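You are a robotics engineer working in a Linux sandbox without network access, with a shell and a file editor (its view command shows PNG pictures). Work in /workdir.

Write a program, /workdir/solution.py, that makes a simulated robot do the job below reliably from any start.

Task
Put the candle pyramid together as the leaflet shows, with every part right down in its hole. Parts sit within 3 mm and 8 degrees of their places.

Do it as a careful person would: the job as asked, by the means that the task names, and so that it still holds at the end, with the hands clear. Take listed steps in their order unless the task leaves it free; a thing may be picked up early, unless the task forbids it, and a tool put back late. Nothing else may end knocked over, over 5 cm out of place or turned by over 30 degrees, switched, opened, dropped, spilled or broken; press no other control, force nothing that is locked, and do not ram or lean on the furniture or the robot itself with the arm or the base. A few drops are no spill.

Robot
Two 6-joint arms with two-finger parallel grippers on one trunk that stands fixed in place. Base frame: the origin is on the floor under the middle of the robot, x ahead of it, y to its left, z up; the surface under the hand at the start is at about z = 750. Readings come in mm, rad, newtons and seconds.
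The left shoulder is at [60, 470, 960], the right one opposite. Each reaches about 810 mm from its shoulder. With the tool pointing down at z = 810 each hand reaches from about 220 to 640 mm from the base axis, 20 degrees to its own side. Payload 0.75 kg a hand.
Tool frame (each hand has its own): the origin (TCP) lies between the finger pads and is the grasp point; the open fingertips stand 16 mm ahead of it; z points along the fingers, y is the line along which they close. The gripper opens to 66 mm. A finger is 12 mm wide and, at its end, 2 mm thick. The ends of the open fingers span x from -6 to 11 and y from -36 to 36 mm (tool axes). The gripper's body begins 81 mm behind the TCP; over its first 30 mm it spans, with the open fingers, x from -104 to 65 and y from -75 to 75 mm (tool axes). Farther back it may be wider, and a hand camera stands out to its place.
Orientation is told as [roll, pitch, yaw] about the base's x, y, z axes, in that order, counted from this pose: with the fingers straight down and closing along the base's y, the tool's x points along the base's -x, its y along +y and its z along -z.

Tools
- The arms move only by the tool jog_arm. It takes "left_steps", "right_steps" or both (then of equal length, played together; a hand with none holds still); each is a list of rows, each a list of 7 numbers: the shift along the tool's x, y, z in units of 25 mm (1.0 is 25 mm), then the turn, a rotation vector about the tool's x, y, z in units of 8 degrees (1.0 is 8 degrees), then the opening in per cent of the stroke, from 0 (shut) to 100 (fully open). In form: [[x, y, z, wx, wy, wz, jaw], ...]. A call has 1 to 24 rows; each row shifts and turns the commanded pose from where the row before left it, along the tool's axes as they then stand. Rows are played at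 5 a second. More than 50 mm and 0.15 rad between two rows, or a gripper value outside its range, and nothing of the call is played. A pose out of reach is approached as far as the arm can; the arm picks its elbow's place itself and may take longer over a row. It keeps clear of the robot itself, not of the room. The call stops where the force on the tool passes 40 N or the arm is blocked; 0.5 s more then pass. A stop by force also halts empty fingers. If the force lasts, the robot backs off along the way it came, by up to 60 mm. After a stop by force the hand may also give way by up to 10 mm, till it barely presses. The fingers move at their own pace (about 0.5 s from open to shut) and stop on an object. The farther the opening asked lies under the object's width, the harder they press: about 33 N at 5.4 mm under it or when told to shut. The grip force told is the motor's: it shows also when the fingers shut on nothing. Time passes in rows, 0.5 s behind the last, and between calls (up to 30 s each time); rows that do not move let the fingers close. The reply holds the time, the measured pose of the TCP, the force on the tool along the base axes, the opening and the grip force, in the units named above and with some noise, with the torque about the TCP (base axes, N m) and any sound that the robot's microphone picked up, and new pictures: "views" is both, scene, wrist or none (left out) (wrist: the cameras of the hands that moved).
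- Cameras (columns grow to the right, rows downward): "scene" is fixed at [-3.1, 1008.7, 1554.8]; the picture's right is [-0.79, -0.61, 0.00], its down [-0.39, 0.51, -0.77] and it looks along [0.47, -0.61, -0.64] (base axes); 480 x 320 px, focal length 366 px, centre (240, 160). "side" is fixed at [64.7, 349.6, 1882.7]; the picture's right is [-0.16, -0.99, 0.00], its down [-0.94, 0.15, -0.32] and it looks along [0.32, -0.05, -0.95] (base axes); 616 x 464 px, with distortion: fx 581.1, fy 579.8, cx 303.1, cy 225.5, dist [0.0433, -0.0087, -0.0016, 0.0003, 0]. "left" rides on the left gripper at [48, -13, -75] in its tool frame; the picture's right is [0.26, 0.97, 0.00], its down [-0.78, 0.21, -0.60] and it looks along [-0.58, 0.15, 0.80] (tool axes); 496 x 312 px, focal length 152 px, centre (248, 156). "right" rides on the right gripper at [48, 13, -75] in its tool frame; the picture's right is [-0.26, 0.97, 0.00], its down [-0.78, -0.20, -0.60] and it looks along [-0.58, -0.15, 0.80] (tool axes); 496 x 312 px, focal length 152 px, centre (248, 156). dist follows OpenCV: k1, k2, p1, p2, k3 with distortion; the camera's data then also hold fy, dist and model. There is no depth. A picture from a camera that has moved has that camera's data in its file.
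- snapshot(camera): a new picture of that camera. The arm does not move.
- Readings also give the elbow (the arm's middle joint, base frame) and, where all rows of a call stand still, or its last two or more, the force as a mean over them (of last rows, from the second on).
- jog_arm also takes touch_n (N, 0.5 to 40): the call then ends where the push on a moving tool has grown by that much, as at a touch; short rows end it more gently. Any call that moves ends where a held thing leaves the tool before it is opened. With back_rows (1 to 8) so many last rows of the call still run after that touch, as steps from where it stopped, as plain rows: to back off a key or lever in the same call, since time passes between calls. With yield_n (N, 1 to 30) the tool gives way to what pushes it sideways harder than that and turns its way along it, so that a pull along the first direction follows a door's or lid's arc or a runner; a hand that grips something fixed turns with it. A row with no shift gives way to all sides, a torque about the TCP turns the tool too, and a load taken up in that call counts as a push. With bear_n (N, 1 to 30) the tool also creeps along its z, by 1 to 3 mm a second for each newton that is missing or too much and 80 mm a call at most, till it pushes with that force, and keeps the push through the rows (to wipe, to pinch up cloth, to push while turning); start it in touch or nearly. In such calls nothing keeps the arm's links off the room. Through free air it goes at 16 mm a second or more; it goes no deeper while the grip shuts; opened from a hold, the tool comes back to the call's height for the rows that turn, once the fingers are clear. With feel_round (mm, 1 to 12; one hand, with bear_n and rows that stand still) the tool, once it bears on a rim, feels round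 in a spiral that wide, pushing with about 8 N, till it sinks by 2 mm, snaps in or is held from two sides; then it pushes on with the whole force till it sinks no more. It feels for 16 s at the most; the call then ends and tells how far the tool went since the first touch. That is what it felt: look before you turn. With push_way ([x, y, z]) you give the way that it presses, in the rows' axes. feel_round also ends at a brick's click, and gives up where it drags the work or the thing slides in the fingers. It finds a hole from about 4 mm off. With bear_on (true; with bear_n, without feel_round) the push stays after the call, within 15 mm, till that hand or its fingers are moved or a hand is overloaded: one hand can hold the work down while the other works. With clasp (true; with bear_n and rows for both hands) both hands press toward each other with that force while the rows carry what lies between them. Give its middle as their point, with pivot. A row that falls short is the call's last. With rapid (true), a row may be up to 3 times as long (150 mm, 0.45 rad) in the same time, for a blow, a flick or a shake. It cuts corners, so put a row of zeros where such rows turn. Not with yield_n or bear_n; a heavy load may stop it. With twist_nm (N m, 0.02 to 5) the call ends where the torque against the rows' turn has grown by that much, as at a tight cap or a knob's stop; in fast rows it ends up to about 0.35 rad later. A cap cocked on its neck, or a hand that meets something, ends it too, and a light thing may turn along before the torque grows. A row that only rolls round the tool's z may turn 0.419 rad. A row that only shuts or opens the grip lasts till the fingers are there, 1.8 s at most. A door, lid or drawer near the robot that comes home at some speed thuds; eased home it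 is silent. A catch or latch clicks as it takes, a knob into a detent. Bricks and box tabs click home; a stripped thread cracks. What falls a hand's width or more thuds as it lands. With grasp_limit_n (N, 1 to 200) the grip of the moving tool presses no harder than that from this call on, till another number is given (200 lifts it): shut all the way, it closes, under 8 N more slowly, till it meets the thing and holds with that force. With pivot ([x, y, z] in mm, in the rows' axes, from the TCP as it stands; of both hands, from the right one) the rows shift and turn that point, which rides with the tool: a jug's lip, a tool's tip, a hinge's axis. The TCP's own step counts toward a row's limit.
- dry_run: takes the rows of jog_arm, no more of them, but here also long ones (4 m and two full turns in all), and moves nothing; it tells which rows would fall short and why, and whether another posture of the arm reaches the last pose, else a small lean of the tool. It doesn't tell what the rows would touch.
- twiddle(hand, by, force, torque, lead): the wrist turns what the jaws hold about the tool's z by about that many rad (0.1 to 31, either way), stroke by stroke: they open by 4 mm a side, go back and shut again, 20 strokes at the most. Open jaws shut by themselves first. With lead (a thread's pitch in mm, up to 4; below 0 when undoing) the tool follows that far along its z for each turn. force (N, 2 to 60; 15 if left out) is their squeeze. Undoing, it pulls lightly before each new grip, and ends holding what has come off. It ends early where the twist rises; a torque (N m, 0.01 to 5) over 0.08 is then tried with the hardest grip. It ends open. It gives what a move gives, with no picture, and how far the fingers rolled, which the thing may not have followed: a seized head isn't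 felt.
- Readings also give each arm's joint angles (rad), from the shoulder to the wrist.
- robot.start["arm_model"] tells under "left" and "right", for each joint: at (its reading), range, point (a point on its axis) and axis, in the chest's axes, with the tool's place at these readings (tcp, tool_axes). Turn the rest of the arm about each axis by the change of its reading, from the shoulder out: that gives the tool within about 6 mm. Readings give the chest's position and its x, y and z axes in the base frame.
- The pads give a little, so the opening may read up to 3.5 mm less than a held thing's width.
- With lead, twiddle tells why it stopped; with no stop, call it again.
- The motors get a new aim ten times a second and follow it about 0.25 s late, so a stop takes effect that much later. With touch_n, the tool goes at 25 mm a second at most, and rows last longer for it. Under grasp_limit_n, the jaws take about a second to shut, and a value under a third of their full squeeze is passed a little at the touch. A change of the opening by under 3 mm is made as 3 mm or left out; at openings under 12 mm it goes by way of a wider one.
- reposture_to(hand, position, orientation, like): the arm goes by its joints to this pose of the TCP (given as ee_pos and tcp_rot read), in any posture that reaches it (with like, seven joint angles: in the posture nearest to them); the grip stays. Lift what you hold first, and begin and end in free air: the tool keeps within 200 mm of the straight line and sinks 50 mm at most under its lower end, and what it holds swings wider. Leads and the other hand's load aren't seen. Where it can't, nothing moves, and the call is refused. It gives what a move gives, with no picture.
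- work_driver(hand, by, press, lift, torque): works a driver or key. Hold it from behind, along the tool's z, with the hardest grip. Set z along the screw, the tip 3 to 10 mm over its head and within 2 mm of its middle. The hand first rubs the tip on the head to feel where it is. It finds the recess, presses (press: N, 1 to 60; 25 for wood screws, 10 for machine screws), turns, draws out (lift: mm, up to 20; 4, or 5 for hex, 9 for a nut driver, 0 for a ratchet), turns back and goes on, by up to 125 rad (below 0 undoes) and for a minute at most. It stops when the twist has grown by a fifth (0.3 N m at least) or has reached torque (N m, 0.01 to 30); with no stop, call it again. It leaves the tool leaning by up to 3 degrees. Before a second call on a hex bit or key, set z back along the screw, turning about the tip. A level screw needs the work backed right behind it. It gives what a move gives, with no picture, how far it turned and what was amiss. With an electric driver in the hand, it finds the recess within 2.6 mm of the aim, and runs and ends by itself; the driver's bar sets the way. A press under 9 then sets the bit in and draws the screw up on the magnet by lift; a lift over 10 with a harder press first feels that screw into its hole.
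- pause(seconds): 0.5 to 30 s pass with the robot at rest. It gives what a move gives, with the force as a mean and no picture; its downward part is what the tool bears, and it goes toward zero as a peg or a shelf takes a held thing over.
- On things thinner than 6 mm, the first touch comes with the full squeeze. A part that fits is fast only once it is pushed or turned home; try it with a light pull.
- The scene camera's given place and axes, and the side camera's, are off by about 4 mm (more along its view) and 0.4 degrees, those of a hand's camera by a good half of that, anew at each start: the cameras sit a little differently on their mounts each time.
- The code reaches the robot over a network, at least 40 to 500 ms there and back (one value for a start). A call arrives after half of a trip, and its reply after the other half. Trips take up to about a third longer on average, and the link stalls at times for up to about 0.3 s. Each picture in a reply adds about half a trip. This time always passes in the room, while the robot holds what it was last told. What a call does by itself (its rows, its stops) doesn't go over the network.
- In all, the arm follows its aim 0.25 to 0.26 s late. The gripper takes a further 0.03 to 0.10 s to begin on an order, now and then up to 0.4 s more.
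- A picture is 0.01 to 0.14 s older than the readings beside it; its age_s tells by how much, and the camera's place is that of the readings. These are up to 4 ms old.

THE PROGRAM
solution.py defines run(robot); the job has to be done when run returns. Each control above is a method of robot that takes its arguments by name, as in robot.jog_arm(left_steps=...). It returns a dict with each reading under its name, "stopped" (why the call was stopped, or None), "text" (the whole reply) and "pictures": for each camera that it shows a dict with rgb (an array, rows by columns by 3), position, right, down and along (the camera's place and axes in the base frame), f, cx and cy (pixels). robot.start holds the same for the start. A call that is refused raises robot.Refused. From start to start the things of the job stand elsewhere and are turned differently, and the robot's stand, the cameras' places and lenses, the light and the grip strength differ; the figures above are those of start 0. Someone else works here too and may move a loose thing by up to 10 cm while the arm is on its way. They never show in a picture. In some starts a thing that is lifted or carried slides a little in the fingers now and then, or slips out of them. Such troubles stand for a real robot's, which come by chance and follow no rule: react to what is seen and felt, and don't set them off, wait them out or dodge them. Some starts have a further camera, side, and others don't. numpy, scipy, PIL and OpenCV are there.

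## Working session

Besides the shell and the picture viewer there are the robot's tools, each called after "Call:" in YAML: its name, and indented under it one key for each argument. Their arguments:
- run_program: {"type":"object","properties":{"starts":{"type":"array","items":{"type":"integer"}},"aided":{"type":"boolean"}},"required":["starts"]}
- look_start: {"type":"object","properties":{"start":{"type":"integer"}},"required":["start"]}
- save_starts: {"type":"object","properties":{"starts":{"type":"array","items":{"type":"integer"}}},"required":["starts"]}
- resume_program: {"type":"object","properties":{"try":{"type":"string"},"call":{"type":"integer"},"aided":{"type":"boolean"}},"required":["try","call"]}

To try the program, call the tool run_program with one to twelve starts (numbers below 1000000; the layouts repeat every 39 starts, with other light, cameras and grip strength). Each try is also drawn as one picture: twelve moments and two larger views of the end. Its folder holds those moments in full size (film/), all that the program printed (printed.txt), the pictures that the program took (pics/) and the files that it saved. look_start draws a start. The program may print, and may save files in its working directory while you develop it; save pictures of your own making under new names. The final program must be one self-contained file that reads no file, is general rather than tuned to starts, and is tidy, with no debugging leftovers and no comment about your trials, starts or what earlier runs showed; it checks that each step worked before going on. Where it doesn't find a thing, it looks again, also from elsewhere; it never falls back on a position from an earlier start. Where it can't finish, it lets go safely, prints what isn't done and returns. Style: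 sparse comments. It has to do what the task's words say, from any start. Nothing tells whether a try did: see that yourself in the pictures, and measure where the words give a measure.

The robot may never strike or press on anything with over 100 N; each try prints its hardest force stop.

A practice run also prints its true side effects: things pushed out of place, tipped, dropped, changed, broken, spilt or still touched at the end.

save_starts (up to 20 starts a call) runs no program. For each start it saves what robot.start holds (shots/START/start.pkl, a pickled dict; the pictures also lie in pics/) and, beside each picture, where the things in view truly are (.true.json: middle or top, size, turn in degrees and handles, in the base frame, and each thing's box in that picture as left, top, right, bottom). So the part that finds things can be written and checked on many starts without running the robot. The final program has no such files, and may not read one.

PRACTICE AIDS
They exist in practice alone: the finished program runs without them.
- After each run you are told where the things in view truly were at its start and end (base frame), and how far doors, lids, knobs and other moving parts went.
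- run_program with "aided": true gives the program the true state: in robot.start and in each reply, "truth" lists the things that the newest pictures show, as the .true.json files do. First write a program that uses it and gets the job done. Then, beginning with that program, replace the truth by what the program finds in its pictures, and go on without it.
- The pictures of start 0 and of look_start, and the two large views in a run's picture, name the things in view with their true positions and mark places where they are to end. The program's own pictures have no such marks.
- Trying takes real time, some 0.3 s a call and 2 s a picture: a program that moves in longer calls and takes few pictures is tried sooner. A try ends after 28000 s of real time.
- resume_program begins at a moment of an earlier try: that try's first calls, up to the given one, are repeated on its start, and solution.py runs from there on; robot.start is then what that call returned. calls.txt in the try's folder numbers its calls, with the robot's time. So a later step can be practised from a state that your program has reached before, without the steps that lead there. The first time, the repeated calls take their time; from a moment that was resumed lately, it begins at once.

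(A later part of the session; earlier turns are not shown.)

View /workdir/v/m.png

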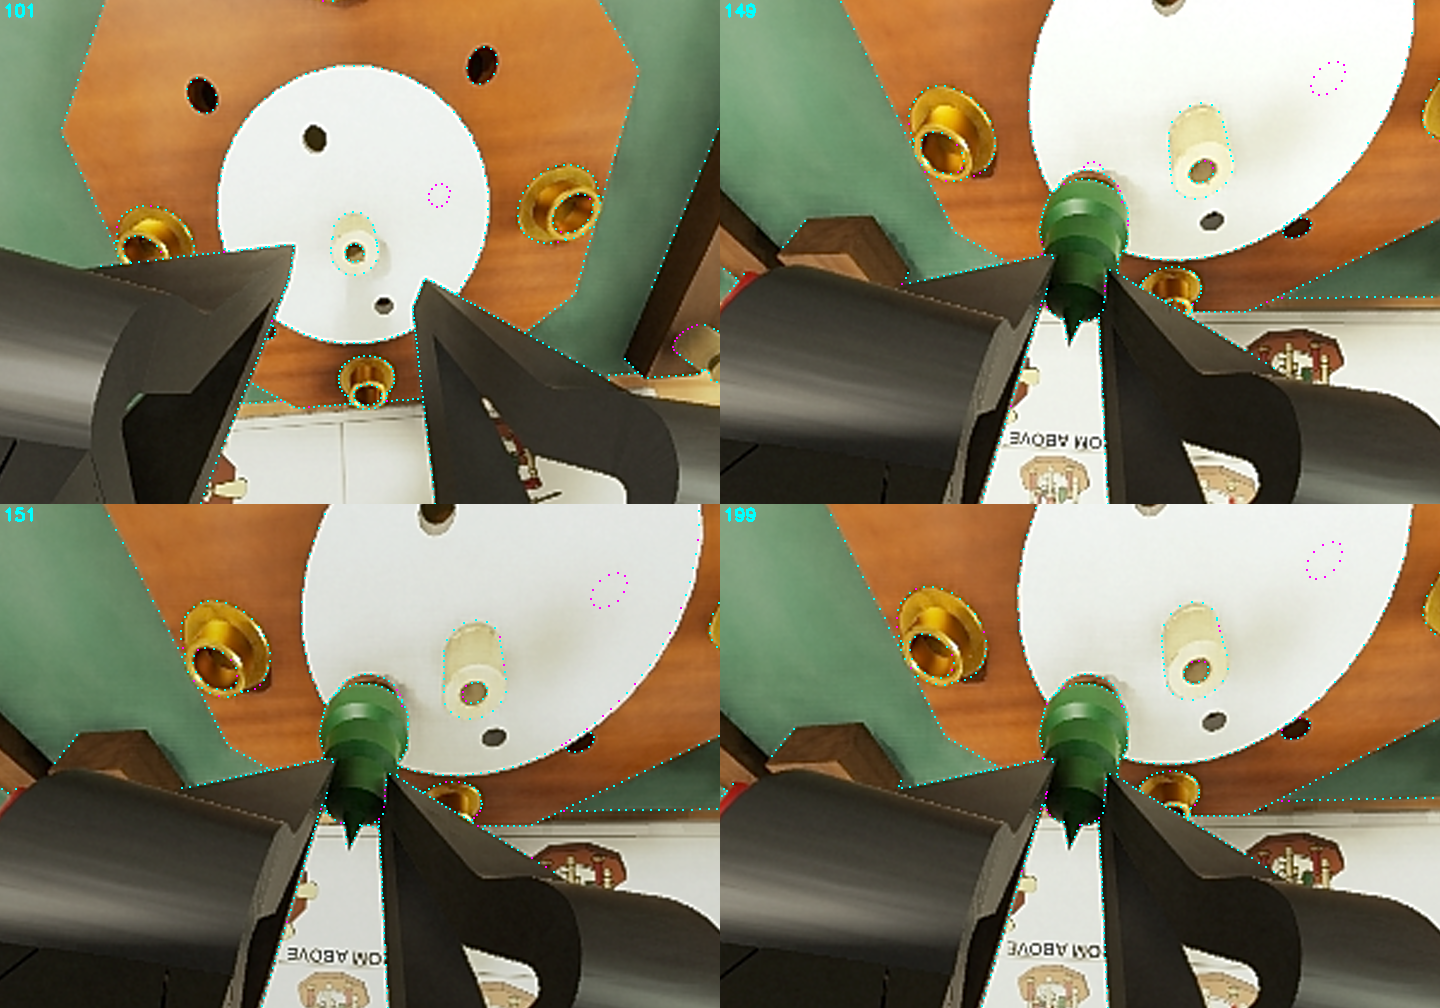

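```bash
cd /workdir && cat src/c_vision.py; sed -n '/    def hole/,/    def done/p' src/a_geo.py
```

```text
# ---------------------------------------------------------------- seeing

# Material, mean of (log R/G, log B/G, log brightness) against the mat's, Cholesky factor of the spread; in hundredths.
COLOURS = np.array([
    (MAT, 7, 1, -66, 10, 0, 7, -7, -8, 30),
    (MAT, 0, 1, 6, 7, 2, 4, 3, 2, 22),
    (TABLE, 92, -45, 7, 11, -6, 11, -2, -7, 37),
    (TABLE, 73, -44, 66, 11, -4, 7, 0, -1, 21),
    (RACK, 86, -23, -121, 12, -4, 12, 12, 6, 38),
    (RACK, 95, -26, -30, 8, -4, 8, -1, 2, 24),
    (BOARD, 132, -65, -13, 11, -4, 12, 0, 4, 18),
    (BOARD, 117, -43, -81, 20, -15, 15, -27, 20, 47),
    (BRASS, 113, -106, -101, 16, 6, 30, -11, -14, 24),
    (BRASS, 98, -98, -30, 13, -11, 26, -19, 12, 30),
    (CREAM, 43, 22, 128, 6, -1, 6, 1, -8, 20),
    (CREAM, 48, -6, 110, 7, -5, 11, 0, 9, 24),
    (CREAM, 59, -25, 64, 9, -6, 8, -21, 15, 35),
    (WHITE, 37, 36, 138, 6, -1, 5, -1, 3, 24),
    (WHITE, 49, 20, 106, 9, 0, 10, -1, 30, 32),
    (RED, 235, 6, -113, 25, 7, 12, 10, -11, 27),
    (RED, 246, 12, -67, 28, 4, 7, -9, 0, 24),
    (RED, 242, 12, -21, 29, -2, 6, -4, 3, 15),
    (GREEN, -45, -64, -122, 21, 16, 15, -2, -6, 44),
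    (GREEN, -58, -66, -44, 25, 22, 7, 22, 5, 34),
    (BLACK, 47, 20, -147, 6, -2, 7, -2, 3, 38),
    (BLACK, 54, 8, -3, 25, -23, 25, -44, 0, 76),
    (STEEL, 45, 0, -30, 12, -5, 18, 0, 0, 70),
], float)
RNG = np.random.default_rng(0)


class Node:
    """A pose relative to a parent, with the shape that stands there."""

    def __init__(self, T, parent=None, shape=None):
        self.T, self.parent, self.shape = T, parent, shape

    def world(self):
        return self.T if self.parent is None else self.parent.world() @ self.T

    def rides_on(self, node):
        return self is node or (self.parent is not None and self.parent.rides_on(node))


def spread(shift, turn):
    return np.diag(np.r_[np.broadcast_to(shift, 3), np.broadcast_to(turn, 3) * DEG] ** 2.0)


def sliding(shift, turn):
    return spread((shift, shift, 0.01), (0.01, 0.01, turn))


def mat_colour(rgb):
    r, g, b = rgb.reshape(-1, 3).T.astype(float)
    green = (g > 1.1 * r) & (g > 1.15 * b) & (g < 1.9 * r) & (g < 1.9 * b) & (g > 35)
    return np.median(rgb.reshape(-1, 3)[green], 0) if green.sum() > 1500 else None


def materials(rgb, mat):
    """For each pixel, how well it matches each material (0 to 255)."""
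    rgb = cv2.GaussianBlur(rgb.astype(np.float32), (0, 0), 0.5)
    log = (np.log((rgb + 12) / (340 - rgb)) - np.log((mat + 12) / (340 - mat))).astype(np.float32)
    mix = np.array([[1, -1, 0], [0, -1, 1], [1 / 3, 1 / 3, 1 / 3]])
    like = np.zeros((OTHER + 1, *rgb.shape[:2]), np.float32)
    for row in COLOURS:
        L = np.zeros((3, 3))
        L[np.tril_indices(3)] = row[4:] * 0.013
        d = cv2.transform(log, np.linalg.solve(L, np.c_[mix, -row[1:4] / 100]))
        t = 1 / (1 + cv2.transform(d * d, np.ones((1, 3)) / 6))
        like[int(row[0])] += (t * t) ** 2 * np.float32(np.linalg.det(L) ** -0.5)
    like[OTHER] = 0.15
    return (np.sqrt(like / like.sum(0)) * 255).astype(np.uint8)


class View:
    """One picture, the node of its camera and the nodes of the things that stood there."""

    def __init__(self, picture, camera, mat, bodies, hand=None):
        self.rgb, self.camera, self.bodies, self.hand = picture['rgb'], camera, bodies, hand
        self.f = np.array([picture['f'], picture.get('fy', picture['f'])])
        self.c = np.array([picture['cx'], picture['cy']]) - 0.5
        if picture.get('dist') is not None:
            lens = np.array([[self.f[0], 0, self.c[0]], [0, self.f[1], self.c[1]], [0, 0, 1]])
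            self.rgb = cv2.undistort(self.rgb, lens, np.array(picture['dist'], float))
        self.size = np.array(self.rgb.shape[1::-1]) - (0, 12 if hand else 0)
        self.match = materials(self.rgb, mat)

    def eye(self):
        return self.camera.world()[:3, 3]

    def project(self, P):
        Q = apply(inv(self.camera.world()), P)
        return Q[..., :2] / np.maximum(Q[..., 2:], 1e-3) * self.f + self.c, Q[..., 2]

    def inside(self, uv, border=3):
        return ((uv > border) & (uv < self.size - 1 - border)).all(-1)

    def rays(self, uv):
        return unit(np.c_[(uv - self.c) / self.f, np.ones(len(uv))]) @ self.camera.world()[:3, :3].T

    def cast(self, uv, without=()):
        bodies = [b for b in self.bodies if b not in without]
        depth, colour, which = cast([(b.shape, b.world()) for b in bodies], self.eye(), self.rays(uv))
        return depth, colour, np.array([self.bodies.index(b) for b in bodies] + [-1])[which]

    def lookup(self, colour, uv):
        u, v = (np.clip(np.rint(uv[..., k]), 0, self.size[k] - 1).astype(int) for k in (0, 1))
        return self.match[colour, v, u] * np.float32(1 / 255)


class Edges:
    """Points on the outlines of some bodies that a view should show, with the materials on both sides."""

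    def __init__(self, view, targets, spacing=2.0):
        self.view, eye = view, view.eye()
        found = [np.zeros((0, 11))]
        for body in targets:
            if body in view.bodies:
                T = body.world()
                P, tangent, out, step, mark, usable = body.shape.outline(apply(inv(T), eye))
                W = apply(T, P)
                uv, depth = view.project(W)
                k = np.nonzero(usable & (depth > 10) & view.inside(uv))[0]
                along, across = (view.project(W[k] + 0.1 * d[k] @ T[:3, :3].T)[0] - uv[k] for d in (tangent, out))
                n = unit(along[:, ::-1] * (1, -1))
                n *= np.sign(dot(n, across))[:, None]
                length = np.linalg.norm(along, axis=1) * 10 * step[k]
                rows = np.c_[W[k], uv[k], n, mark[k], depth[k], np.full(len(k), view.bodies.index(body)), length]
                found.append(rows[k * 0.618034 % 1 < length / spacing])
        rows = np.vstack(found)
        n, mark = len(rows), rows[:, 7] >= 0
        depth, colour, which = view.cast(np.vstack([rows[:, 3:5] - 0.3 * rows[:, 5:7], rows[:, 3:5] + 0.9 * rows[:, 5:7]]))
        far = np.linalg.norm(rows[:, :3] - eye, axis=1)
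        seen = (which[:n] == rows[:, 9]) & (np.abs(depth[:n] - far) < 6 + 0.06 * far)
        seen &= mark | ((depth[n:] > far - 1) & (colour[n:] != colour[:n]))
        self.inner, self.outer = np.where(mark, rows[:, 7], colour[:n]).astype(int)[seen], colour[n:][seen]
        rows = rows[seen]
        self.W, self.uv, self.normal, self.depth = rows[:, :3], rows[:, 3:5], rows[:, 5:7], rows[:, 8]
        self.body = rows[:, 9].astype(int)

    def rates(self, node, way):
        """Pixels that each point moves along `way` per nudge of a node."""
        view = self.view
        g = np.c_[way * view.f, -dot(way, self.uv - view.c)] / self.depth[:, None] @ view.camera.world()[:3, :3].T
        frame = np.eye(3) if node.parent is None else node.parent.world()[:3, :3]
        sign = np.array([b.rides_on(node) for b in view.bodies], float)[self.body] - view.camera.rides_on(node)
        return np.c_[g @ frame, cross(self.W - node.world()[:3, 3], g) @ frame] * sign[:, None]

    def search(self, reach):
        """Offset of the best fitting edge along each normal, and its quality from 0 to 1."""
        s = np.arange(-reach - 3, reach + 3.1, 0.5)
        uv = (self.uv[:, None] + self.normal[:, None] * s[:, None]).astype(np.float32)
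        rgb = cv2.remap(self.view.rgb, uv[..., 0], uv[..., 1], cv2.INTER_CUBIC, borderMode=cv2.BORDER_REPLICATE)
        step = rgb[:, 2:].astype(np.float32) - rgb[:, :-2]
        sharp = np.linalg.norm(step, axis=2)
        a, b = self.view.lookup(self.inner[:, None], uv), self.view.lookup(self.outer[:, None], uv)
        a, b = a / (a + b + 0.15), b / (a + b + 0.15)
        a[(self.inner == HOLE) | (self.inner == STEEL)] = 0.6
        b = np.where((self.outer == OTHER)[:, None], 0.8 - 0.8 * a, b)
        i = np.arange(6, len(s) - 6)
        within, beyond = (a[:, i - 2] + a[:, i - 4]) / 2, (b[:, i + 3] + b[:, i + 5]) / 2
        peak = (sharp[:, i - 1] >= sharp[:, i - 2]) & (sharp[:, i - 1] > sharp[:, i])
        peak &= (self.inner != HOLE)[:, None] | (step[:, i - 1].sum(2) > 0)
        quality = peak * np.minimum(1.6 * within, 1) * np.minimum(0.25 + 1.3 * beyond, 1)
        quality *= np.clip((sharp[:, i - 1] - 3) / (sharp[:, i - 1] + 8) * 1.3, 0, 1)
        best, n = (quality * np.exp(-0.7 * (s[i] / reach) ** 2)).argmax(1), np.arange(len(a))
        lo, mid, hi = (sharp[n, i[best] - 1 + d] for d in (-1, 0, 1))
        return s[i[best]] + np.clip(0.25 * (lo - hi) / np.minimum(lo - 2 * mid + hi, -1e-6), -0.5, 0.5), quality[n, best]


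ROUGH, FINE = ((10, 5), (7, 3), (5, 2)), ((4, 1.5), (3, 1.0), (2, 0.6), (2, 0.5))


def fit(views, targets, priors, stages=FINE):
    """Moves the nodes in priors (node: mean, covariance) till the targets' outlines lie on the pictures' edges.

    Outlines may swell a little, in pixels and in mm, so that a part's thickness isn't taken for its distance."""
    nodes = list(priors)
    for reach, scale in stages:
        H, b = np.eye(6 * len(nodes) + 2) / 0.4 ** 2, np.zeros(6 * len(nodes) + 2)
        for k, (mean, cov) in enumerate(priors.values()):
            part = slice(6 * k, 6 * k + 6)
            H[part, part] = np.linalg.inv(cov)
            b[part] = H[part, part] @ gap(mean, nodes[k].T)
        rows = [np.zeros((0, len(b) + 2))]
        for view in views:
            e = Edges(view, targets)
            if len(e.uv):
                rates = [e.rates(node, e.normal) for node in nodes]
                rows.append(np.column_stack([*e.search(reach), *rates, np.ones(len(e.uv)), view.f[0] / e.depth]))
        rows = np.vstack(rows)
        r, quality, J, x = rows[:, 0], rows[:, 1], rows[:, 2:], np.zeros(len(b))
        for _ in range(3):
            w = quality / (1 + ((r - J @ x) / scale) ** 2) ** 2 / max(scale, 0.8) ** 2
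            total = H + J.T @ (J * w[:, None])
            x = np.linalg.solve(total, b + J.T @ (w * r))
        for node, d in zip(nodes, x[:-2].reshape(-1, 6)):
            node.T = nudge(node.T, d)
    cov = np.linalg.inv(total)
    return {node: cov[6 * k:6 * k + 6, 6 * k:6 * k + 6] for k, node in enumerate(nodes)}


def support(views, targets):
    """Share of the targets' outline that the pictures bear out, and the number of points tried."""
    good = count = 0
    for view in views:
        e = Edges(view, targets)
        if len(e.uv):
            r, quality = e.search(2)
            good += (np.minimum(quality * 2.5, 1) / (1 + (r / 0.9) ** 4)).sum()
            count += len(r)
    return good / (count + 3), count


def align(views, targets, node, cov, tries=500):
    """Coarse search for a node's pose by the materials on both sides of the outlines."""
    sets = []
    for view in views:
        e = Edges(view, targets, 4.0)
        k = RNG.permutation(len(e.uv))[:max(60, 300 // len(views))]
        if len(k):
            J = np.stack([e.rates(node, np.broadcast_to(way, e.uv.shape)) for way in np.eye(2)], 1)
            sets.append((view, e.uv[k], e.normal[k], J[k], e.inner[k], e.outer[k]))
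    best, root = np.zeros(6), np.linalg.cholesky(cov)
    for scale in (1.3, 1.0, 0.6, 0.35, 0.2, 0.1):
        x = best + RNG.normal(size=(tries, 6)) * RNG.uniform(0.3, scale + 0.3, (tries, 1)) * scale @ root.T
        x[0] = best
        score = -0.5 * (np.linalg.solve(root, x.T) ** 2).sum(0)
        for view, uv, normal, J, inner, outer in sets:
            at = uv + np.einsum('nij,tj->tni', J, x)
            margin = normal * (1.2 + 1.5 * scale)
            a, b = view.lookup(inner, at - margin), view.lookup(outer, at + margin)
            b = np.where(outer == OTHER, 1 - view.lookup(inner, at + margin), b)
            score += np.where(view.inside(at, 0), np.minimum(a + 0.1, 0.8) * np.minimum(b + 0.2, 0.8), 0.15).sum(1)
        best = x[score.argmax()]
    node.T = nudge(node.T, best)
    def hole(self, at, r, facing=Z, colour=HOLE):
        out, along = self._circle(r)
        self._edge(np.add(at, r * out), along, facing, out, 2 * math.pi * r / len(out), colour)
        return self

    def slot(self, xs, ys, z, T=np.eye(4)):
        corners = apply(T, [(xs[0], ys[0], z), (xs[1], ys[0], z), (xs[1], ys[1], z), (xs[0], ys[1], z)])
        for a, b in zip(corners, np.roll(corners, -1, 0)):
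            P, along, spacing = self._line(a, b)
            self._edge(P, along, Z, cross(along, Z), spacing, HOLE)
        return self

    def done(self):
```

```bash
cd /workdir && wc -l src/* && cat src/i_hands.py
```

```text
   293 src/a_geo.py
   165 src/b_parts.py
   238 src/c_vision.py
   161 src/d_arm.py
   315 src/e_cell.py
   200 src/f_paths.py
   163 src/g_find.py
   245 src/h_plan.py
   365 src/i_hands.py
   349 src/j_job.py
  2494 total


# ---------------------------------------------------------------- taking and leaving parts

PECKS = [(0, 0), (0, 0), (1, 0), (-1, 0), (0, 1), (0, -1), (2, 0), (-2, 0), (1.2, 1.3), (-1.2, -1.3), (1.2, -1.3), (-1.2, 1.3)]


def matched(kind, T, like):
    """Among a part's equal poses, the one that is nearest to `like`."""
    if not kind.folds:
        return pose(T[:3, 3], swing(like[:3, 2], T[:3, 2]) @ like[:3, :3])
    return min((T @ spin(a) for a in kind.spins()), key=lambda U: norm(gap(U, like)[3:]))


def track(cell, views, part, *drifts):
    """Fits a part to fresh views, allowing it ever larger moves. Tells how well they bear it out, None if it is hidden."""
    node, start, best = part.node, part.node.T, None
    targets = [node] + [rider.node for rider in cell.riders(part) if rider.seat]
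    if support(views, targets)[1] < 12:
        return None
    for k, drift in enumerate(drifts):
        node.T, cov = start, part.cov + drift
        if k:
            align(views, targets, node, cov)
        found = fit(views, targets, {node: (start, cov)}, ROUGH[2:] + FINE)[node]
        score, count = support(views, targets)
        if best is None or score > best[0] + 0.05 + 3 / (count + 1):
            best = score, node.T, found
        if score > 0.8:
            break
    score, node.T, part.cov = best if best[0] > 0.4 else (best[0], start, part.cov)
    return score


def pin(view, part, point, excess):
    """Moves a part along the line of sight, where a picture tells least, till a point of it is lower by `excess`."""
    ray = unit(apply(part.node.world(), point) - view.eye())
    part.node.T = shifted(part.node.T, ray @ part.node.parent.world()[:3, :3] * excess / max(-ray[2], 0.5))


def hovering(part):
    """How far a loose part seems to be above its holder or the mat."""
    T, holder = part.node.T, in_holder(part)
    if holder is not None:
        return T[2, 3] - holder[2, 3]
    x, _, z = apply(T, part.kind.points).T
    low = z[(x > MAT_X[0]) & (x < MAT_X[1])].min(initial=9.0)
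    return low if abs(low) < 3 else 0.0


def track_loose(cell, view, part):
    key = part.node.T[:3, :3] @ part.kind.key
    score = (track_seated(cell, [view], part) if part.seat else
             track(cell, [view], part, about(spread(0.3, 1), key), about(spread((6, 6, 1.5), 10), key)))
    if score is not None and score < 0.45:
        raise Lost(part)
    if part.node.parent is cell.kit:
        pin(view, part, part.kind.key, 0.8 * hovering(part))


def track_held(cell, view, part):
    """A held part keeps to the pads' plane; it may swing about their middle, or slide down between them."""
    pad, down = PAD - part.node.T[:3, 3], np.r_[part.arm.hand()[2, :3] * (1, 0, 1), 0, 0, 0]
    slip = np.outer(down, down)
    score = track(cell, [view], part, about(spread((0.12, 0.08, 0.12), 0.4) + 0.05 * slip, pad),
                  about(spread((0.5, 0.2, 0.5), (3, 8, 3)) + 12 * slip, pad))
    if score is not None and score < 0.4:
        score = track(cell, [view], part, about(spread(1, 1), pad), about(spread((4, 0.3, 4), (6, 30, 6)) + 40 * slip, pad))
    if score is not None and score < 0.35:
        raise Lost(part)


def orient(cell, views, part):
    """Finds how the disc or the hub is turned, from its holes and from what it carries."""
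    node, start, found = part.node, part.node.T, []
    targets = [node] + [rider.node for rider in cell.riders(part)]
    step, period = (20, 180) if part.kind is DISC else (10, 60)
    for turn in range(0, 360 if len(targets) > 1 else period, step):
        node.T = start @ spin(turn * DEG)
        cov = fit(views, targets, {node: (node.T, spread(0.3, (0.5, 0.5, 8)))}, ROUGH[2:] + FINE[:3])[node]
        found.append((support(views, targets)[0], -turn, node.T, cov))
    score, _, node.T, part.cov = max(found)
    return score


def track_seated(cell, views, part):
    """The disc and the hub turn freely, and the frame may lean."""
    score = track(cell, views, part, spread((0.2, 0.2, 0.05), (0.3, 0.3, 3)), spread((0.4, 0.4, 0.1), (0.8, 0.8, 15)),
                  spread((4, 4, 0.2), (2.5, 2.5, 6)))
    if score is not None and score < 0.55 and part.kind in (DISC, HUB):
        return orient(cell, views, part)
    return score


def track_carrier(cell, views, seat):
    for part in cell.parts:
        if part.node is seat.on:
            score = track_seated(cell, views, part)
            if score is not None and score < 0.4:
                raise Lost(part)


def seize(cell, part, stance):
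    """Shuts the fingers on a part. False if it turns out to lie otherwise than the plan assumed."""
    arm, grasp = stance.arm, stance.grasp

    def goal(back):
        return shifted(matched(part.kind, part.world(), stance.T) @ grasp.T, stance.way * back)

    def review(view):
        for other in cell.parts:
            near = norm(apply(other.world(), other.kind.key) - goal(0)[:3, 3]) < 110
            if other is part or near and not other.seat and not part.tries:
                track_loose(cell, view, other)

    park(cell, cell.other(arm))
    arm.opening = stance.opening / 0.66
    reach(cell, arm, lambda: goal(BACK_OFF), review)
    for back, tolerance in ((13, 1.5), (0, 0.7), (0, 0.7), (0, None)):
        track_loose(cell, cell.look(arm), part)
        moved, left = gap(goal(0), stance.T @ grasp.T), gap(goal(0), arm.hand())
        if back and (norm(moved[:3]) > 4 or norm(moved[3:]) > 7 * DEG):
            return False
        if tolerance is None or norm(left[:3]) < 1.0:
            break
        slide(cell, arm, goal(back), 6.0, tolerance)
    cell.grip(arm, 0)
    if not -4.5 < arm.width - grasp.width < 2.5 or arm.width < 1.2:
        cell.grip(arm, stance.opening)
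        back_off(cell, arm, stance.way)
        raise Trouble('the grip on the %s is wrong' % part.kind.name)
    return True


def take(cell, part, stance):
    """Grasps a part and lifts it clear."""
    arm, grasp = stance.arm, stance.grasp
    if not seize(cell, part, stance):
        return False
    T = inv(arm.hand()) @ part.world()
    pinched = apply(matched(part.kind, T, inv(grasp.T)) @ grasp.T, PAD)
    T = shifted(T, -Y * pinched[1])
    part.hang(arm, T, about(spread((0.8, 0.3, 0.6), 2), PAD - T[:3, 3]))
    slide(cell, arm, shifted(arm.hand(), Z * stance.rise), 5.0)
    track_held(cell, cell.look(arm), part)
    return True


def lean(part):
    """How far the top of the cross frame or of the hub stands off its place."""
    top = Z * part.kind.key[2]
    return norm((apply(part.world(), top) - apply(part.seat.world(), top))[:2])


def straighten(cell, part, turn=0.0):
    """Takes hold of the cross frame or the hub where it sits, sets the frame upright by it and, if asked, turns it."""
    upright, found = matched(part.kind, part.seat.world(), part.world()), []
    for arm, turn in itertools.product(cell.arms, {turn, turn / 2}):
        site = Site(cell, arm, part, part.world(), 0)
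        change = upright @ spin(turn) @ inv(part.world())
        for grasp in FINIAL if part.kind is HUB else part.kind.grasps:
            site.reached[grasp] = sorted((max(cost, awkwardness(arm, end)), a) for cost, a in site.reachable(grasp)
                                         for end in [arm.solve(change @ site.T @ spin(a) @ grasp.T)] if end is not None)
            stance = site.stance(grasp)
            if stance:
                found.append((stance.cost + grasp.cost - 3 * abs(turn), len(found), stance, turn))
    if not found:
        raise Trouble('there is no hold on the %s' % part.kind.name)
    stance, turn = min(found)[2:]
    arm = stance.arm
    if not seize(cell, part, stance):
        return
    T = matched(part.kind, part.seat.world(), part.world()) @ spin(turn)
    pads, held = arm.hand() @ pose(PAD), apply(inv(part.world()) @ arm.hand(), PAD)
    goal = pose(np.r_[apply(T, held)[:2], pads[2, 3]], rot(Z * turn) @ pads[:3, :3]) @ pose(-PAD)
    try:
        slide(cell, arm, goal, 5.0)
        part.rest(T, spread((1, 1, 0.2), (1, 1, 3)), part.seat.on, part.seat)
        cell.look(arm, pressed=True)
        slide(cell, arm, nudge(goal, 0.7 * gap(arm.hand(), arm.node.T) * (1, 1, 0, 0, 0, 0)), 3.0, 0.7)
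    finally:
        cell.grip(arm, stance.opening)
    back_off(cell, arm, rot(Z * turn) @ stance.way)
    track_loose(cell, cell.look(arm), part)


def grasp_now(part, planned):
    """The planned grasp, corrected to how the part hangs in the hand."""
    grasp = Grasp((0, 0, 0), 0, 0, planned.width, 0)
    grasp.T = inv(matched(part.kind, part.node.T, inv(planned.T)))
    return grasp


class Insertion:
    """Lowers a held part into a seat, aiming by the hand's camera and trying around the aim where a rim stops it."""

    def __init__(self, cell, part, seat, stance):
        self.cell, self.part, self.seat, self.stance, self.arm = cell, part, seat, stance, stance.arm
        self.offset = np.zeros(3)

    def goal(self, height):
        T = shifted(matched(self.part.kind, self.seat.world(), self.stance.T), Z * height + self.offset)
        return T @ grasp_now(self.part, self.stance.grasp).T

    def entrance(self):
        """The pose from which the part is lowered; a little lower than planned where the arm is at its limit."""
        return first_reached(self.arm, [self.goal(self.stance.rise + self.seat.drop - less) for less in (0, 3, 6, 9)])

    def miss(self, T=None):
        """Where the part's tip is from the aim at the bottom of the seat."""
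        return (self.part.world() if T is None else T)[:3, 3] - self.seat.world()[:3, 3] - self.offset

    def observe(self, pressed=False):
        self.view = self.cell.look(self.arm, pressed)
        track_carrier(self.cell, [self.view], self.seat)
        track_held(self.cell, self.view, self.part)
        return self.miss(self.part.node.world())

    def review(self, view=None):
        """Chooses the stance anew if the part has shifted in the hand or the seat has turned."""
        if view:
            track_carrier(self.cell, [view], self.seat)
            track_held(self.cell, view, self.part)
        change = gap(self.goal(self.seat.drop), self.stance.T @ self.stance.grasp.T)
        if norm(change[:3]) > 2.5 or norm(change[3:]) > 4 * DEG:
            stance = site_at(self.cell, self.arm, self.part, self.seat).stance(grasp_now(self.part, self.stance.grasp))
            if stance is None:
                raise Trouble('the %s hangs badly in the hand' % self.part.kind.name)
            self.stance = stance

    def move(self, height, step=6.0):
        slide(self.cell, self.arm, self.goal(height), step)

    def aim(self, gate, hover):
        """Holds the tip where turning the shoulder alone takes it through the rim; gives that turn for each mm."""
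        for _ in range(4):
            q, tip = solved(self.arm, self.goal(gate - 0.5)), self.part.node.T[:3, 3]
            arc = self.arm.jacobian(q, tip)[:3, 1]
            slide(self.cell, self.arm, self.arm.hand(q + SHOULDER * hover / arc[2]), 4.0, 0.45, tip, unit(arc))
            miss = self.observe()
            if norm((miss + arc * (gate - 0.5 - miss[2]) / arc[2])[:2]) < 0.6 and abs(miss[2] - gate - hover) < 2.5:
                break
        return SHOULDER / -arc[2]

    def enter(self, gate, floor):
        """Takes the tip through a rim and on to the height `floor`, or as near to that as it goes freely."""
        ahead = unit((self.seat.world()[:3, 3] - apply(self.arm.hand(), self.arm.mount[:3, 3])) * (1, 1, 0))
        for k, (a, b) in enumerate(PECKS):
            self.offset = a * ahead + b * cross(Z, ahead)
            down, start = self.aim(gate, 3.5 if k else 5.0), self.arm.q
            length = self.miss()[2] - gate + 5
            self.cell.follow(self.arm, [start + down * length * share for share in (0.3, 0.65, 1)])
            height = self.observe(True)[2]
            if gate - 2.5 < height < gate - 1.3:
                self.cell.follow(self.arm, [start + down * (length + more) for more in (1.5, 3)])
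                height = self.observe(True)[2]
            if height < gate - 2.5:
                self.offset *= 0.5 * (norm(self.part.node.T[:3, 3] - PAD) < 80)
                if self.sink(floor):
                    return
                height = self.observe(True)[2]
                if height < max(gate - 6, floor + 2.5):
                    return
            if abs(height - gate) > 0.8:
                pin(self.view, self.part, np.zeros(3), 0.7 * (height - gate))
            self.cell.follow(self.arm, [start - down])
        raise Trouble('the %s does not go in' % self.part.kind.name)

    def sink(self, height):
        """Goes down in short steps for as long as the part follows. Tells whether it got there."""
        while self.miss()[2] > height + 1:
            before = self.miss()[2]
            self.move(max(before - 5, height), 3.0)
            if self.miss()[2] > max(before - 0.4 * min(5, before - height), height + 1):
                return False
        return True

    def run(self):
        cell, arm, gates, drop = self.cell, self.arm, self.seat.gates, self.seat.drop
        self.review()
        reach(cell, arm, self.entrance, self.review)
        self.observe()
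        stance = self.stance
        for gate, floor in zip(gates, [g + HOVER for g in gates[1:]] + [drop + 0.5 - min(self.part.tries, 2)]):
            if self.miss()[2] > gate + HOVER + 8:
                self.move(gate + HOVER - 4, 5.0)
                self.observe()
            self.enter(gate, floor)
        if not gates:
            self.sink(0.0)
        T = shifted(self.part.world(), -Z * self.miss()[2])
        cell.grip(arm, stance.opening)
        self.part.rest(T, spread(0.5, 1), self.seat.on)
        back_off(cell, arm, stance.way)


def seated(cell, views, part, seat, strict=False):
    """Measures a part that should be in a seat, and notes whether it is."""
    track_carrier(cell, views, seat)
    sag = spin(4 * DEG, Y, (12, 0, 0)) if part.kind is VANE and seat.final else np.eye(4)
    target = matched(part.kind, seat.world() @ sag, part.world())
    play = 10.0 if part.kind in (CROSS, HUB) and seat.final and not strict else 0.0
    part.rest(target, spread((0.3 + play / 3, 0.3 + play / 3, 2.5), 2), seat.on)
    score = track(cell, views, part, spread(0.1, 0.1), spread((4, 4, 7), 8))
    if score is not None and score < 0.45:
        raise Lost(part)
    d, tilt = gap(part.world(), target), angle(part.world()[:3, 2], target[:3, 2])
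    good = score is not None and norm(d[:2]) < (2.2 if strict else 3.5 + play) and d[2] < 2.6 - 0.6 * strict and tilt < 8 * DEG
    if good and seat.final:
        part.rest(shifted(part.world(), -Z * d[2]), spread((1, 1, 0.15), 1), seat.on, seat)
        track(cell, views, part, spread(0.1, 0.1))
    return good


MAT_MIDDLE, MAT_GYRATION = np.array([np.mean(MAT_X), np.mean(MAT_Y), 0]), 270.0
HANDLES = [(np.array((x, y, z)), 30.2, (0, 180)) for x in (-165, -125, -85) for y, z in ((170, 13), (-245, 12))] + [
    (np.array((-170.4, -135, 13)), 40.2, (0, 90, 180, 270))]


def handle(cell, shift):
    """The arm, the tool's pose on the kit and the rack's width that pull the board this way and keep it straightest."""
    found, askew = [], gap(cell.kit.T, cell.room.T)[5]
    for arm, (at, width, headings) in itertools.product(cell.arms, HANDLES):
        sweep, lever = Sweep(cell, arm, width + 22, alone=True), cell.kit.T[:3, :3] @ (at - MAT_MIDDLE)
        turn = 0.8 * cross(lever, shift)[2] / (MAT_GYRATION ** 2 + lever @ lever)
        for heading, tilt in itertools.product(headings, range(-20, 61, 10)):
            grasp = Grasp(at, heading * DEG, tilt, width, 0).T
            T = cell.kit.T @ grasp
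            path = [arm.solve(shifted(T, d - T[:3, 2] * back)) for d in (0, 1.2 * shift) for back in (0, BACK_OFF)]
            if all(q is not None for q in path) and min(sweep.room(q) for q in path[:2]) > 2.5:
                cost = max(awkwardness(arm, q) for q in path) + abs(askew + turn) / (1.5 * DEG) + abs(tilt) / 60
                found.append((cost, len(found), arm, grasp, width))
    if not found:
        raise Trouble('the board has no free handle')
    return min(found)[2:]


def drag(cell, shift):
    """Pulls the kit's board across the table by one of its racks."""
    arm, grasp, width = handle(cell, shift)
    park(cell, cell.other(arm))
    arm.opening = (width + 22) / 0.66
    reach(cell, arm, lambda: cell.kit.T @ grasp @ pose(-BACK_OFF * Z), lambda view: None)
    for back in (15, 0):
        cell.look(arm)
        slide(cell, arm, cell.kit.T @ grasp @ pose(-back * Z), 6.0, 1.2)
    cell.grip(arm, 0)
    start, lead = arm.hand(), 8 * unit(shift)
    try:
        for _ in range(4 if abs(arm.width - width) < 5 else 0):
            goals = [shifted(start, shift + lead * share) for share in (1, 0.5, 0)]
            slide(cell, arm, first_reached(arm, goals), 3.0)
            left = (shift - gap(arm.hand(), start)[:3]) * (1, 1, 0)
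            lead = lead + left
            if norm(left) < 5 or norm(lead) > 45:
                break
    finally:
        cell.kit.T = shifted(cell.kit.T, gap(arm.hand(), start)[:3] * (1, 1, 0))
        cell.resync(arm)
        cell.grip(arm, width + 22)
    back_off(cell, arm, -arm.hand()[:3, 2])
    cell.follow_kit(cell.overview())
    for each in cell.arms:
        each.lose_bearings()
    cell.look(arm)
```

```bash
cd /workdir && cat src/j_job.py
```

```text
# ---------------------------------------------------------------- the job

LEAFLET = DISC, FIR, SNOWMAN, POST, CROSS, CANDLE, HUB, VANE
UNSEEN = Shape().box(OTHER, (-290, 130), (-480, 440), (0, 175), edges=False).done()
SHIFTS = [far * np.array([-math.cos(a), math.sin(a), 0])
          for far, ways in ((0, [0]), (30, [0]), (64, [-40, 0, 35]), (100, [-25, 0, 25])) for a in np.radians(ways)]
NEAREST_BASE, MOST_STEPS, MOST_MISHAPS = 435.0, 160, 14
LOOKOUTS = {'left': ((-150, 300), (20, 320), (-160, 80), (-10, 0), (-170, -120), (0, -170)),
            'right': ((-160, -360), (20, -350), (-80, -200))}


class Job:
    def __init__(self, robot):
        self.cell, self.shifts_tried = Cell(robot), set()
        self.known = self.stowed = self.checked = False
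        self.surveys = self.drags = self.audits = self.nudges = self.turns = 0

    def loose(self, kind):
        return [part for part in self.cell.parts if part.kind is kind and not part.seat]

    def lacking(self, kind):
        return kind.count - sum(part.kind is kind and part.seat is not None for part in self.cell.parts)

    def begin(self):
        cell = self.cell
        cell.calibrate()
        for _ in range(2):
            if cell.find_kit():
                return
            for arm in cell.arms:
                cell.follow(arm, np.linspace(arm.q, solved(arm, pose(PARKS[arm.side], tool(0))), 20))
        raise Trouble('the kit is not to be seen')

    def tour(self, arm):
        """Views of the mat from above, from other places on each survey."""
        cell, views, vary = self.cell, [], min(self.surveys, 1)
        park(cell, cell.other(arm))
        for x, y in LOOKOUTS[arm.side]:
            target, slope = apply(cell.kit.T, (x, y, 20) + vary * RNG.uniform(-35, 35, 3) * (1, 1, 0)), 0.85
            slope += vary * RNG.uniform(-0.15, 0.12)
            q = vantage(cell, arm, target, 270, lambda sight, far: far / 150 + 1.5 * abs(sight[2] + slope))
            if q is not None:
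                travel(cell, arm, q)
                views.append(cell.look(arm))
        return [view for view in views if view.sure]

    def survey(self):
        """Checks the known parts and searches for the others."""
        cell = self.cell
        cell.hazards = [(UNSEEN, cell.kit.T)]
        views = [view for view in map(cell.look, cell.arms) if view.sure]
        for arm in cell.arms:
            views += self.tour(arm)
            for part in list(cell.parts):
                self.check(nearest_views(cell.dress(views), part, 3), part)
            Finder(cell, views + cell.overview()).search()
            if len(cell.parts) == sum(kind.count for kind in KINDS) and self.surveys < 2:
                break
        for kind in LEAFLET:
            for part in self.loose(kind):
                self.recognise(cell.dress(views), part)
        cell.hazards, self.known, self.surveys = [], True, self.surveys + 1

    def check(self, views, part):
        """Forgets a part that the views don't bear out; a seated one has the benefit of the doubt."""
        if part.seat:
            gone = views and support(views, [part.node])[0] < 0.5 and (track_seated(self.cell, views, part) or 1) < 0.33
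        else:
            gone = not views or (track(self.cell, views, part, spread(0.5, 1), spread(3, 5)) or 0) < 0.5
        if gone:
            self.cell.forget(part)

    def recognise(self, views, part):
        """Notes a part that was found in its seat."""
        for seat in vacant(self.cell, part, seats_of(self.cell, part.kind)):
            d = gap(part.world(), matched(part.kind, seat.world(), part.world()))
            if norm(d[:3]) < 5 and norm(d[3:]) < 10 * DEG:
                seated(self.cell, nearest_views(views, part, 3), part, seat)

    def inspect(self, arm, part, seat):
        """Sees whether a part has got into its seat; in doubt, also from the side."""
        cell = self.cell
        views = [cell.look(arm)]
        try:
            good = seated(cell, views, part, seat, strict=True)
        except Lost:
            good = False
        if not good:
            target = apply(seat.world(), part.kind.key)
            others = [(p.kind.shape, p.world()) for p in cell.parts if p is not part]
            q = vantage(cell, arm, target, 130, lambda sight, far: far / 100 + 2 * abs(sight[2] + 0.45),
                        lambda eye: cast(others, eye, unit(target - eye)[None])[0][0] > norm(target - eye) - 15)
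            if q is not None:
                travel(cell, arm, q)
                views.append(cell.look(arm))
            good = seated(cell, views, part, seat)
        if good and seat.final and part.kind in (DISC, HUB) and not cell.riders(part):
            orient(cell, views, part)
        return good

    def carry_out(self, move):
        cell, part, arm = self.cell, move.part, move.take.arm
        stance = move.take
        try:
            if not take(cell, part, stance):
                return
            stance, part.moves = move.leave, part.moves + 1
            Insertion(cell, part, move.seat, stance).run()
            if not move.seat.gates:
                track_loose(cell, cell.look(arm), part)
            elif not self.inspect(arm, part, move.seat):
                raise Trouble('the %s is not right down' % part.kind.name)
            part.tries = 0
        except Trouble:
            part.tries += 1
            cell.failed.append(stance.T @ stance.grasp.T)
            raise

    def put_away(self, arm, part):
        """Frees a hand: the part goes into a holder if that works, else it is let go close over the mat."""
        cell = self.cell
        grasp = Grasp((0, 0, 0), 0, 0, arm.width + 1.5, 0)
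        grasp.T = inv(part.node.T)
        for seat in holders_of(cell, part):
            stance = site_at(cell, arm, part, seat).stance(grasp)
            if stance and part.tries < 3:
                Insertion(cell, part, seat, stance).run()
                self.inspect(arm, part, seat)
                return
        self.let_go(arm, part)

    def let_go(self, arm, part):
        cell = self.cell
        grasp = Grasp((0, 0, 0), 0, 0, arm.width + 1.5, 0)
        grasp.T = inv(part.node.T)
        for R in (part.kind.lying, part.kind.rests[0], swing(part.node.T[:3, :3].T @ -Z, Z)):
            for seat in spots_of(cell, part, R, 60) if R is not None else ():
                stance = Site(cell, arm, part, shifted(seat.world(), 4 * Z)).stance(grasp)
                if stance and stance.cost < 4:
                    hand = stance.T @ grasp.T
                    reach(cell, arm, lambda: shifted(hand, Z * stance.rise), lambda view: None)
                    slide(cell, arm, hand, 4.0)
                    cell.grip(arm, stance.opening)
                    cell.forget(part)
                    self.known = False
                    back_off(cell, arm, stance.way)
                    return
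        raise Trouble('there is no place for the %s' % part.kind.name)

    def recover(self, trouble):
        """Gets the hands free after a mishap."""
        cell = self.cell
        if not cell.check_kit():
            self.known = False
        for arm in cell.arms:
            part = cell.held(arm)
            if part and arm.width < 1.2:
                cell.forget(part)
                cell.grip(arm, 30)
                self.known = False
            elif part:
                withdraw(cell, arm)
                if isinstance(trouble, Lost) and trouble.part is part or part.tries > 3:
                    self.let_go(arm, part)
                else:
                    part.tries += 1
                    self.put_away(arm, part)
        if isinstance(trouble, Lost):
            if trouble.part in cell.parts and not trouble.part.arm:
                cell.forget(trouble.part)
            self.known = False

    def stow(self, part):
        holders = holders_of(self.cell, part)
        move = Planner(self.cell).plan([part], holders) if holders else None
        if move and move.cost < 9:
            self.carry_out(move)

    def open_seats(self, kind):
        """Lists of seats that may be filled next, the preferred list first: far seats go before near ones."""
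        cell = self.cell
        placed = [part for part in cell.parts if part.seat]
        seats = [seat for seat in seats_of(cell, kind)
                 if all(norm(seat.world()[:3, 3] - part.world()[:3, 3]) > 14 for part in placed)]
        seats.sort(key=lambda seat: (not in_the_way(cell, kind, seat), -norm(seat.world()[:3, 3] - cell.left.shoulder)))
        if kind is CANDLE:
            return [[seat, Seat(seat.T, seat.gates, seat.on, True, drop=5.0)] for seat in seats]
        if kind is not VANE or seats and in_the_way(cell, kind, seats[0]):
            return [[seat] for seat in seats]
        # Vanes go in so that they balance, and the hub is turned to suit the arm.
        load = sum((part.seat.T[:2, 3] for part in placed if part.kind is VANE), np.zeros(2))
        even, dial = [seat for seat in seats if norm(load + seat.T[:2, 3]) < 1.1 * SLOT_AT] or seats, {}
        for turn, seat in itertools.product(np.radians(sorted(range(-160, 181, 20), key=abs)), even):
            T = spin(turn) @ seat.T
            if not turn or self.turns < 16:
                dial.setdefault(round(math.atan2(T[1, 0], T[0, 0]) / DEG) % 360, Seat(T, seat.gates, seat.on, True, turn=turn))
        return [list(dial.values()), seats]

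    def dragged(self):
        return gap(self.cell.kit.T, self.cell.room.T)[:3] * (1, 1, 0)

    def helpful_shift(self, parts, seats, limit):
        """The board's place, counted from where it stood at first, that suits these parts best; None if none helps."""
        cell, before, found = self.cell, self.cell.kit.T, []
        stage = sum(part.seat is not None for part in cell.parts)
        for k, to in enumerate(SHIFTS if self.drags < 12 else ()):
            T, way = shifted(cell.room.T, to), norm(to - self.dragged())
            if way > 20 and T[0, 3] > NEAREST_BASE and (stage, k) not in self.shifts_tried:
                cell.kit.T, planner = T, Planner(cell)
                try:
                    costs = [move.cost if move else math.inf for part in parts for move in [planner.plan([part], seats)]]
                finally:
                    cell.kit.T = before
                if min(costs) < limit:
                    found.append((np.minimum(costs, 18).mean() + (way + norm(to)) / 70, k))
        if not found:
            return None
        self.shifts_tried.add((stage, min(found)[1]))
        return SHIFTS[min(found)[1]] - 5 * X

    def shift_board(self, to):
        cell, self.nudges = self.cell, 0
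        for part in [part for part in cell.parts if part.node.parent is cell.kit and not part.seat]:
            if apply(part.node.T, part.kind.points)[:, 0].min() < MAT_X[0] - 10 and in_holder(part) is None:
                self.stow(part)
        for _ in range(4):
            way = to - self.dragged()
            if norm(way) > 16:
                self.drags += 1
                drag(cell, way / math.ceil(norm(way) / 72))

    def advance(self, kind):
        """Brings a part of this kind nearer to a seat, or shifts the board where an arm doesn't reach."""
        cell, choices = self.cell, self.open_seats(kind)
        for seats in choices:
            blocking = [part for seat in seats if not seat.turn for part in in_the_way(cell, kind, seat)]
            for part in blocking:
                if part.kind is not kind and part.moves < 3:
                    part.moves += 1
                    return self.stow(part)
            parts = [part for part in self.loose(kind) if part in blocking] or self.loose(kind)
            move = Planner(cell).plan(parts, seats)
            cost = move.cost if move else math.inf
            if not (move and move.fair):
                shift = self.helpful_shift(parts, seats, cost - 2)
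                if shift is not None:
                    return self.shift_board(shift)
            if cost > 9:
                move = Planner(cell).detour(parts, seats, cost - 1) or move
            if move and move.seat.turn:
                self.turns += 1
                hub = next(part for part in cell.parts if part.node is move.seat.on)
                return straighten(cell, hub, float(np.clip(move.seat.turn, -60 * DEG, 60 * DEG)))
            if move:
                return self.carry_out(move)
        self.known = False
        raise Trouble('there is no way to bring a %s to its place' % kind.name)

    def audit(self):
        """Looks the pyramid over from several sides; what seems amiss gets a closer look."""
        cell, views = self.cell, []
        target = apply(cell.kit.T, (0, 0, 100))
        for arm, side in ((cell.right, 0.5), (cell.left, -0.9), (cell.left, 0.0)):
            q = vantage(cell, arm, target, 230, lambda sight, far: far / 150 + norm(sight - (0.8, side, -0.5)) * 2)
            if q is not None:
                park(cell, cell.other(arm))
                travel(cell, arm, q)
                views.append(cell.look(arm))
        views, self.audits = [view for view in views if view.sure], self.audits + 1
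        for part in sorted((part for part in cell.parts if part.seat), key=lambda part: LEAFLET.index(part.kind)):
            seen, before = nearest_views(views, part, 3), (part.world(), part.cov, part.seat.on, part.seat)
            with contextlib.suppress(Lost):
                if not seen or seated(cell, seen, part, part.seat):
                    continue
            part.rest(*before)
            self.inspect(cell.left, part, part.seat)

    def step(self):
        """Does the next thing on the leaflet. False when there is none left."""
        cell = self.cell
        kind = next((kind for kind in LEAFLET if self.lacking(kind)), None)
        top = next((part for k in (HUB, CROSS) for part in cell.parts if part.kind is k and part.seat), None)
        if not self.known:
            self.survey()
        elif not self.stowed:
            self.stowed = True
            for hub in self.loose(HUB):
                self.stow(hub)
        elif kind in (HUB, None) and top and lean(top) > (2.5 if top.kind is HUB else 1.5) and self.nudges < 4:
            self.nudges += 1
            straighten(cell, top)
        elif kind and not self.loose(kind):
            self.known = False
            raise Trouble('a %s is missing' % kind.name)
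        elif kind:
            self.checked = False
            self.advance(kind)
        elif norm(self.dragged()) > 42 and self.drags < 20:
            self.checked = False
            self.shift_board(20 * unit(self.dragged()))
        elif not self.checked and self.audits < 4:
            self.checked = True
            self.audit()
        else:
            return False
        return True

    def work(self):
        trouble, mishaps = None, 0
        for _ in range(MOST_STEPS):
            try:
                if trouble:
                    self.recover(trouble)
                    trouble = None
                if not self.step():
                    return
            except Exception as error:
                trouble, mishaps = error, mishaps + 1
                print('trouble:', error)
                if mishaps > MOST_MISHAPS:
                    return

    def finish(self):
        """Frees the hands, takes them away and tells what isn't done."""
        cell = self.cell
        for arm in cell.arms:
            try:
                withdraw(cell, arm)
                if cell.held(arm):
                    self.let_go(arm, cell.held(arm))
                park(cell, arm)
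            except Exception as error:
                print('trouble:', error)
        undone = ['%d x %s' % (self.lacking(kind), kind.name) for kind in LEAFLET if self.lacking(kind)]
        undone += ['the frame leans' for part in cell.parts if part.kind is HUB and part.seat and lean(part) > 4]
        print('not done: ' + ', '.join(undone) if undone else 'the pyramid is complete')


def run(robot):
    job = Job(robot)
    try:
        job.begin()
    except Trouble as error:
        print('nothing is done:', error)
        return
    job.work()
    job.finish()
```

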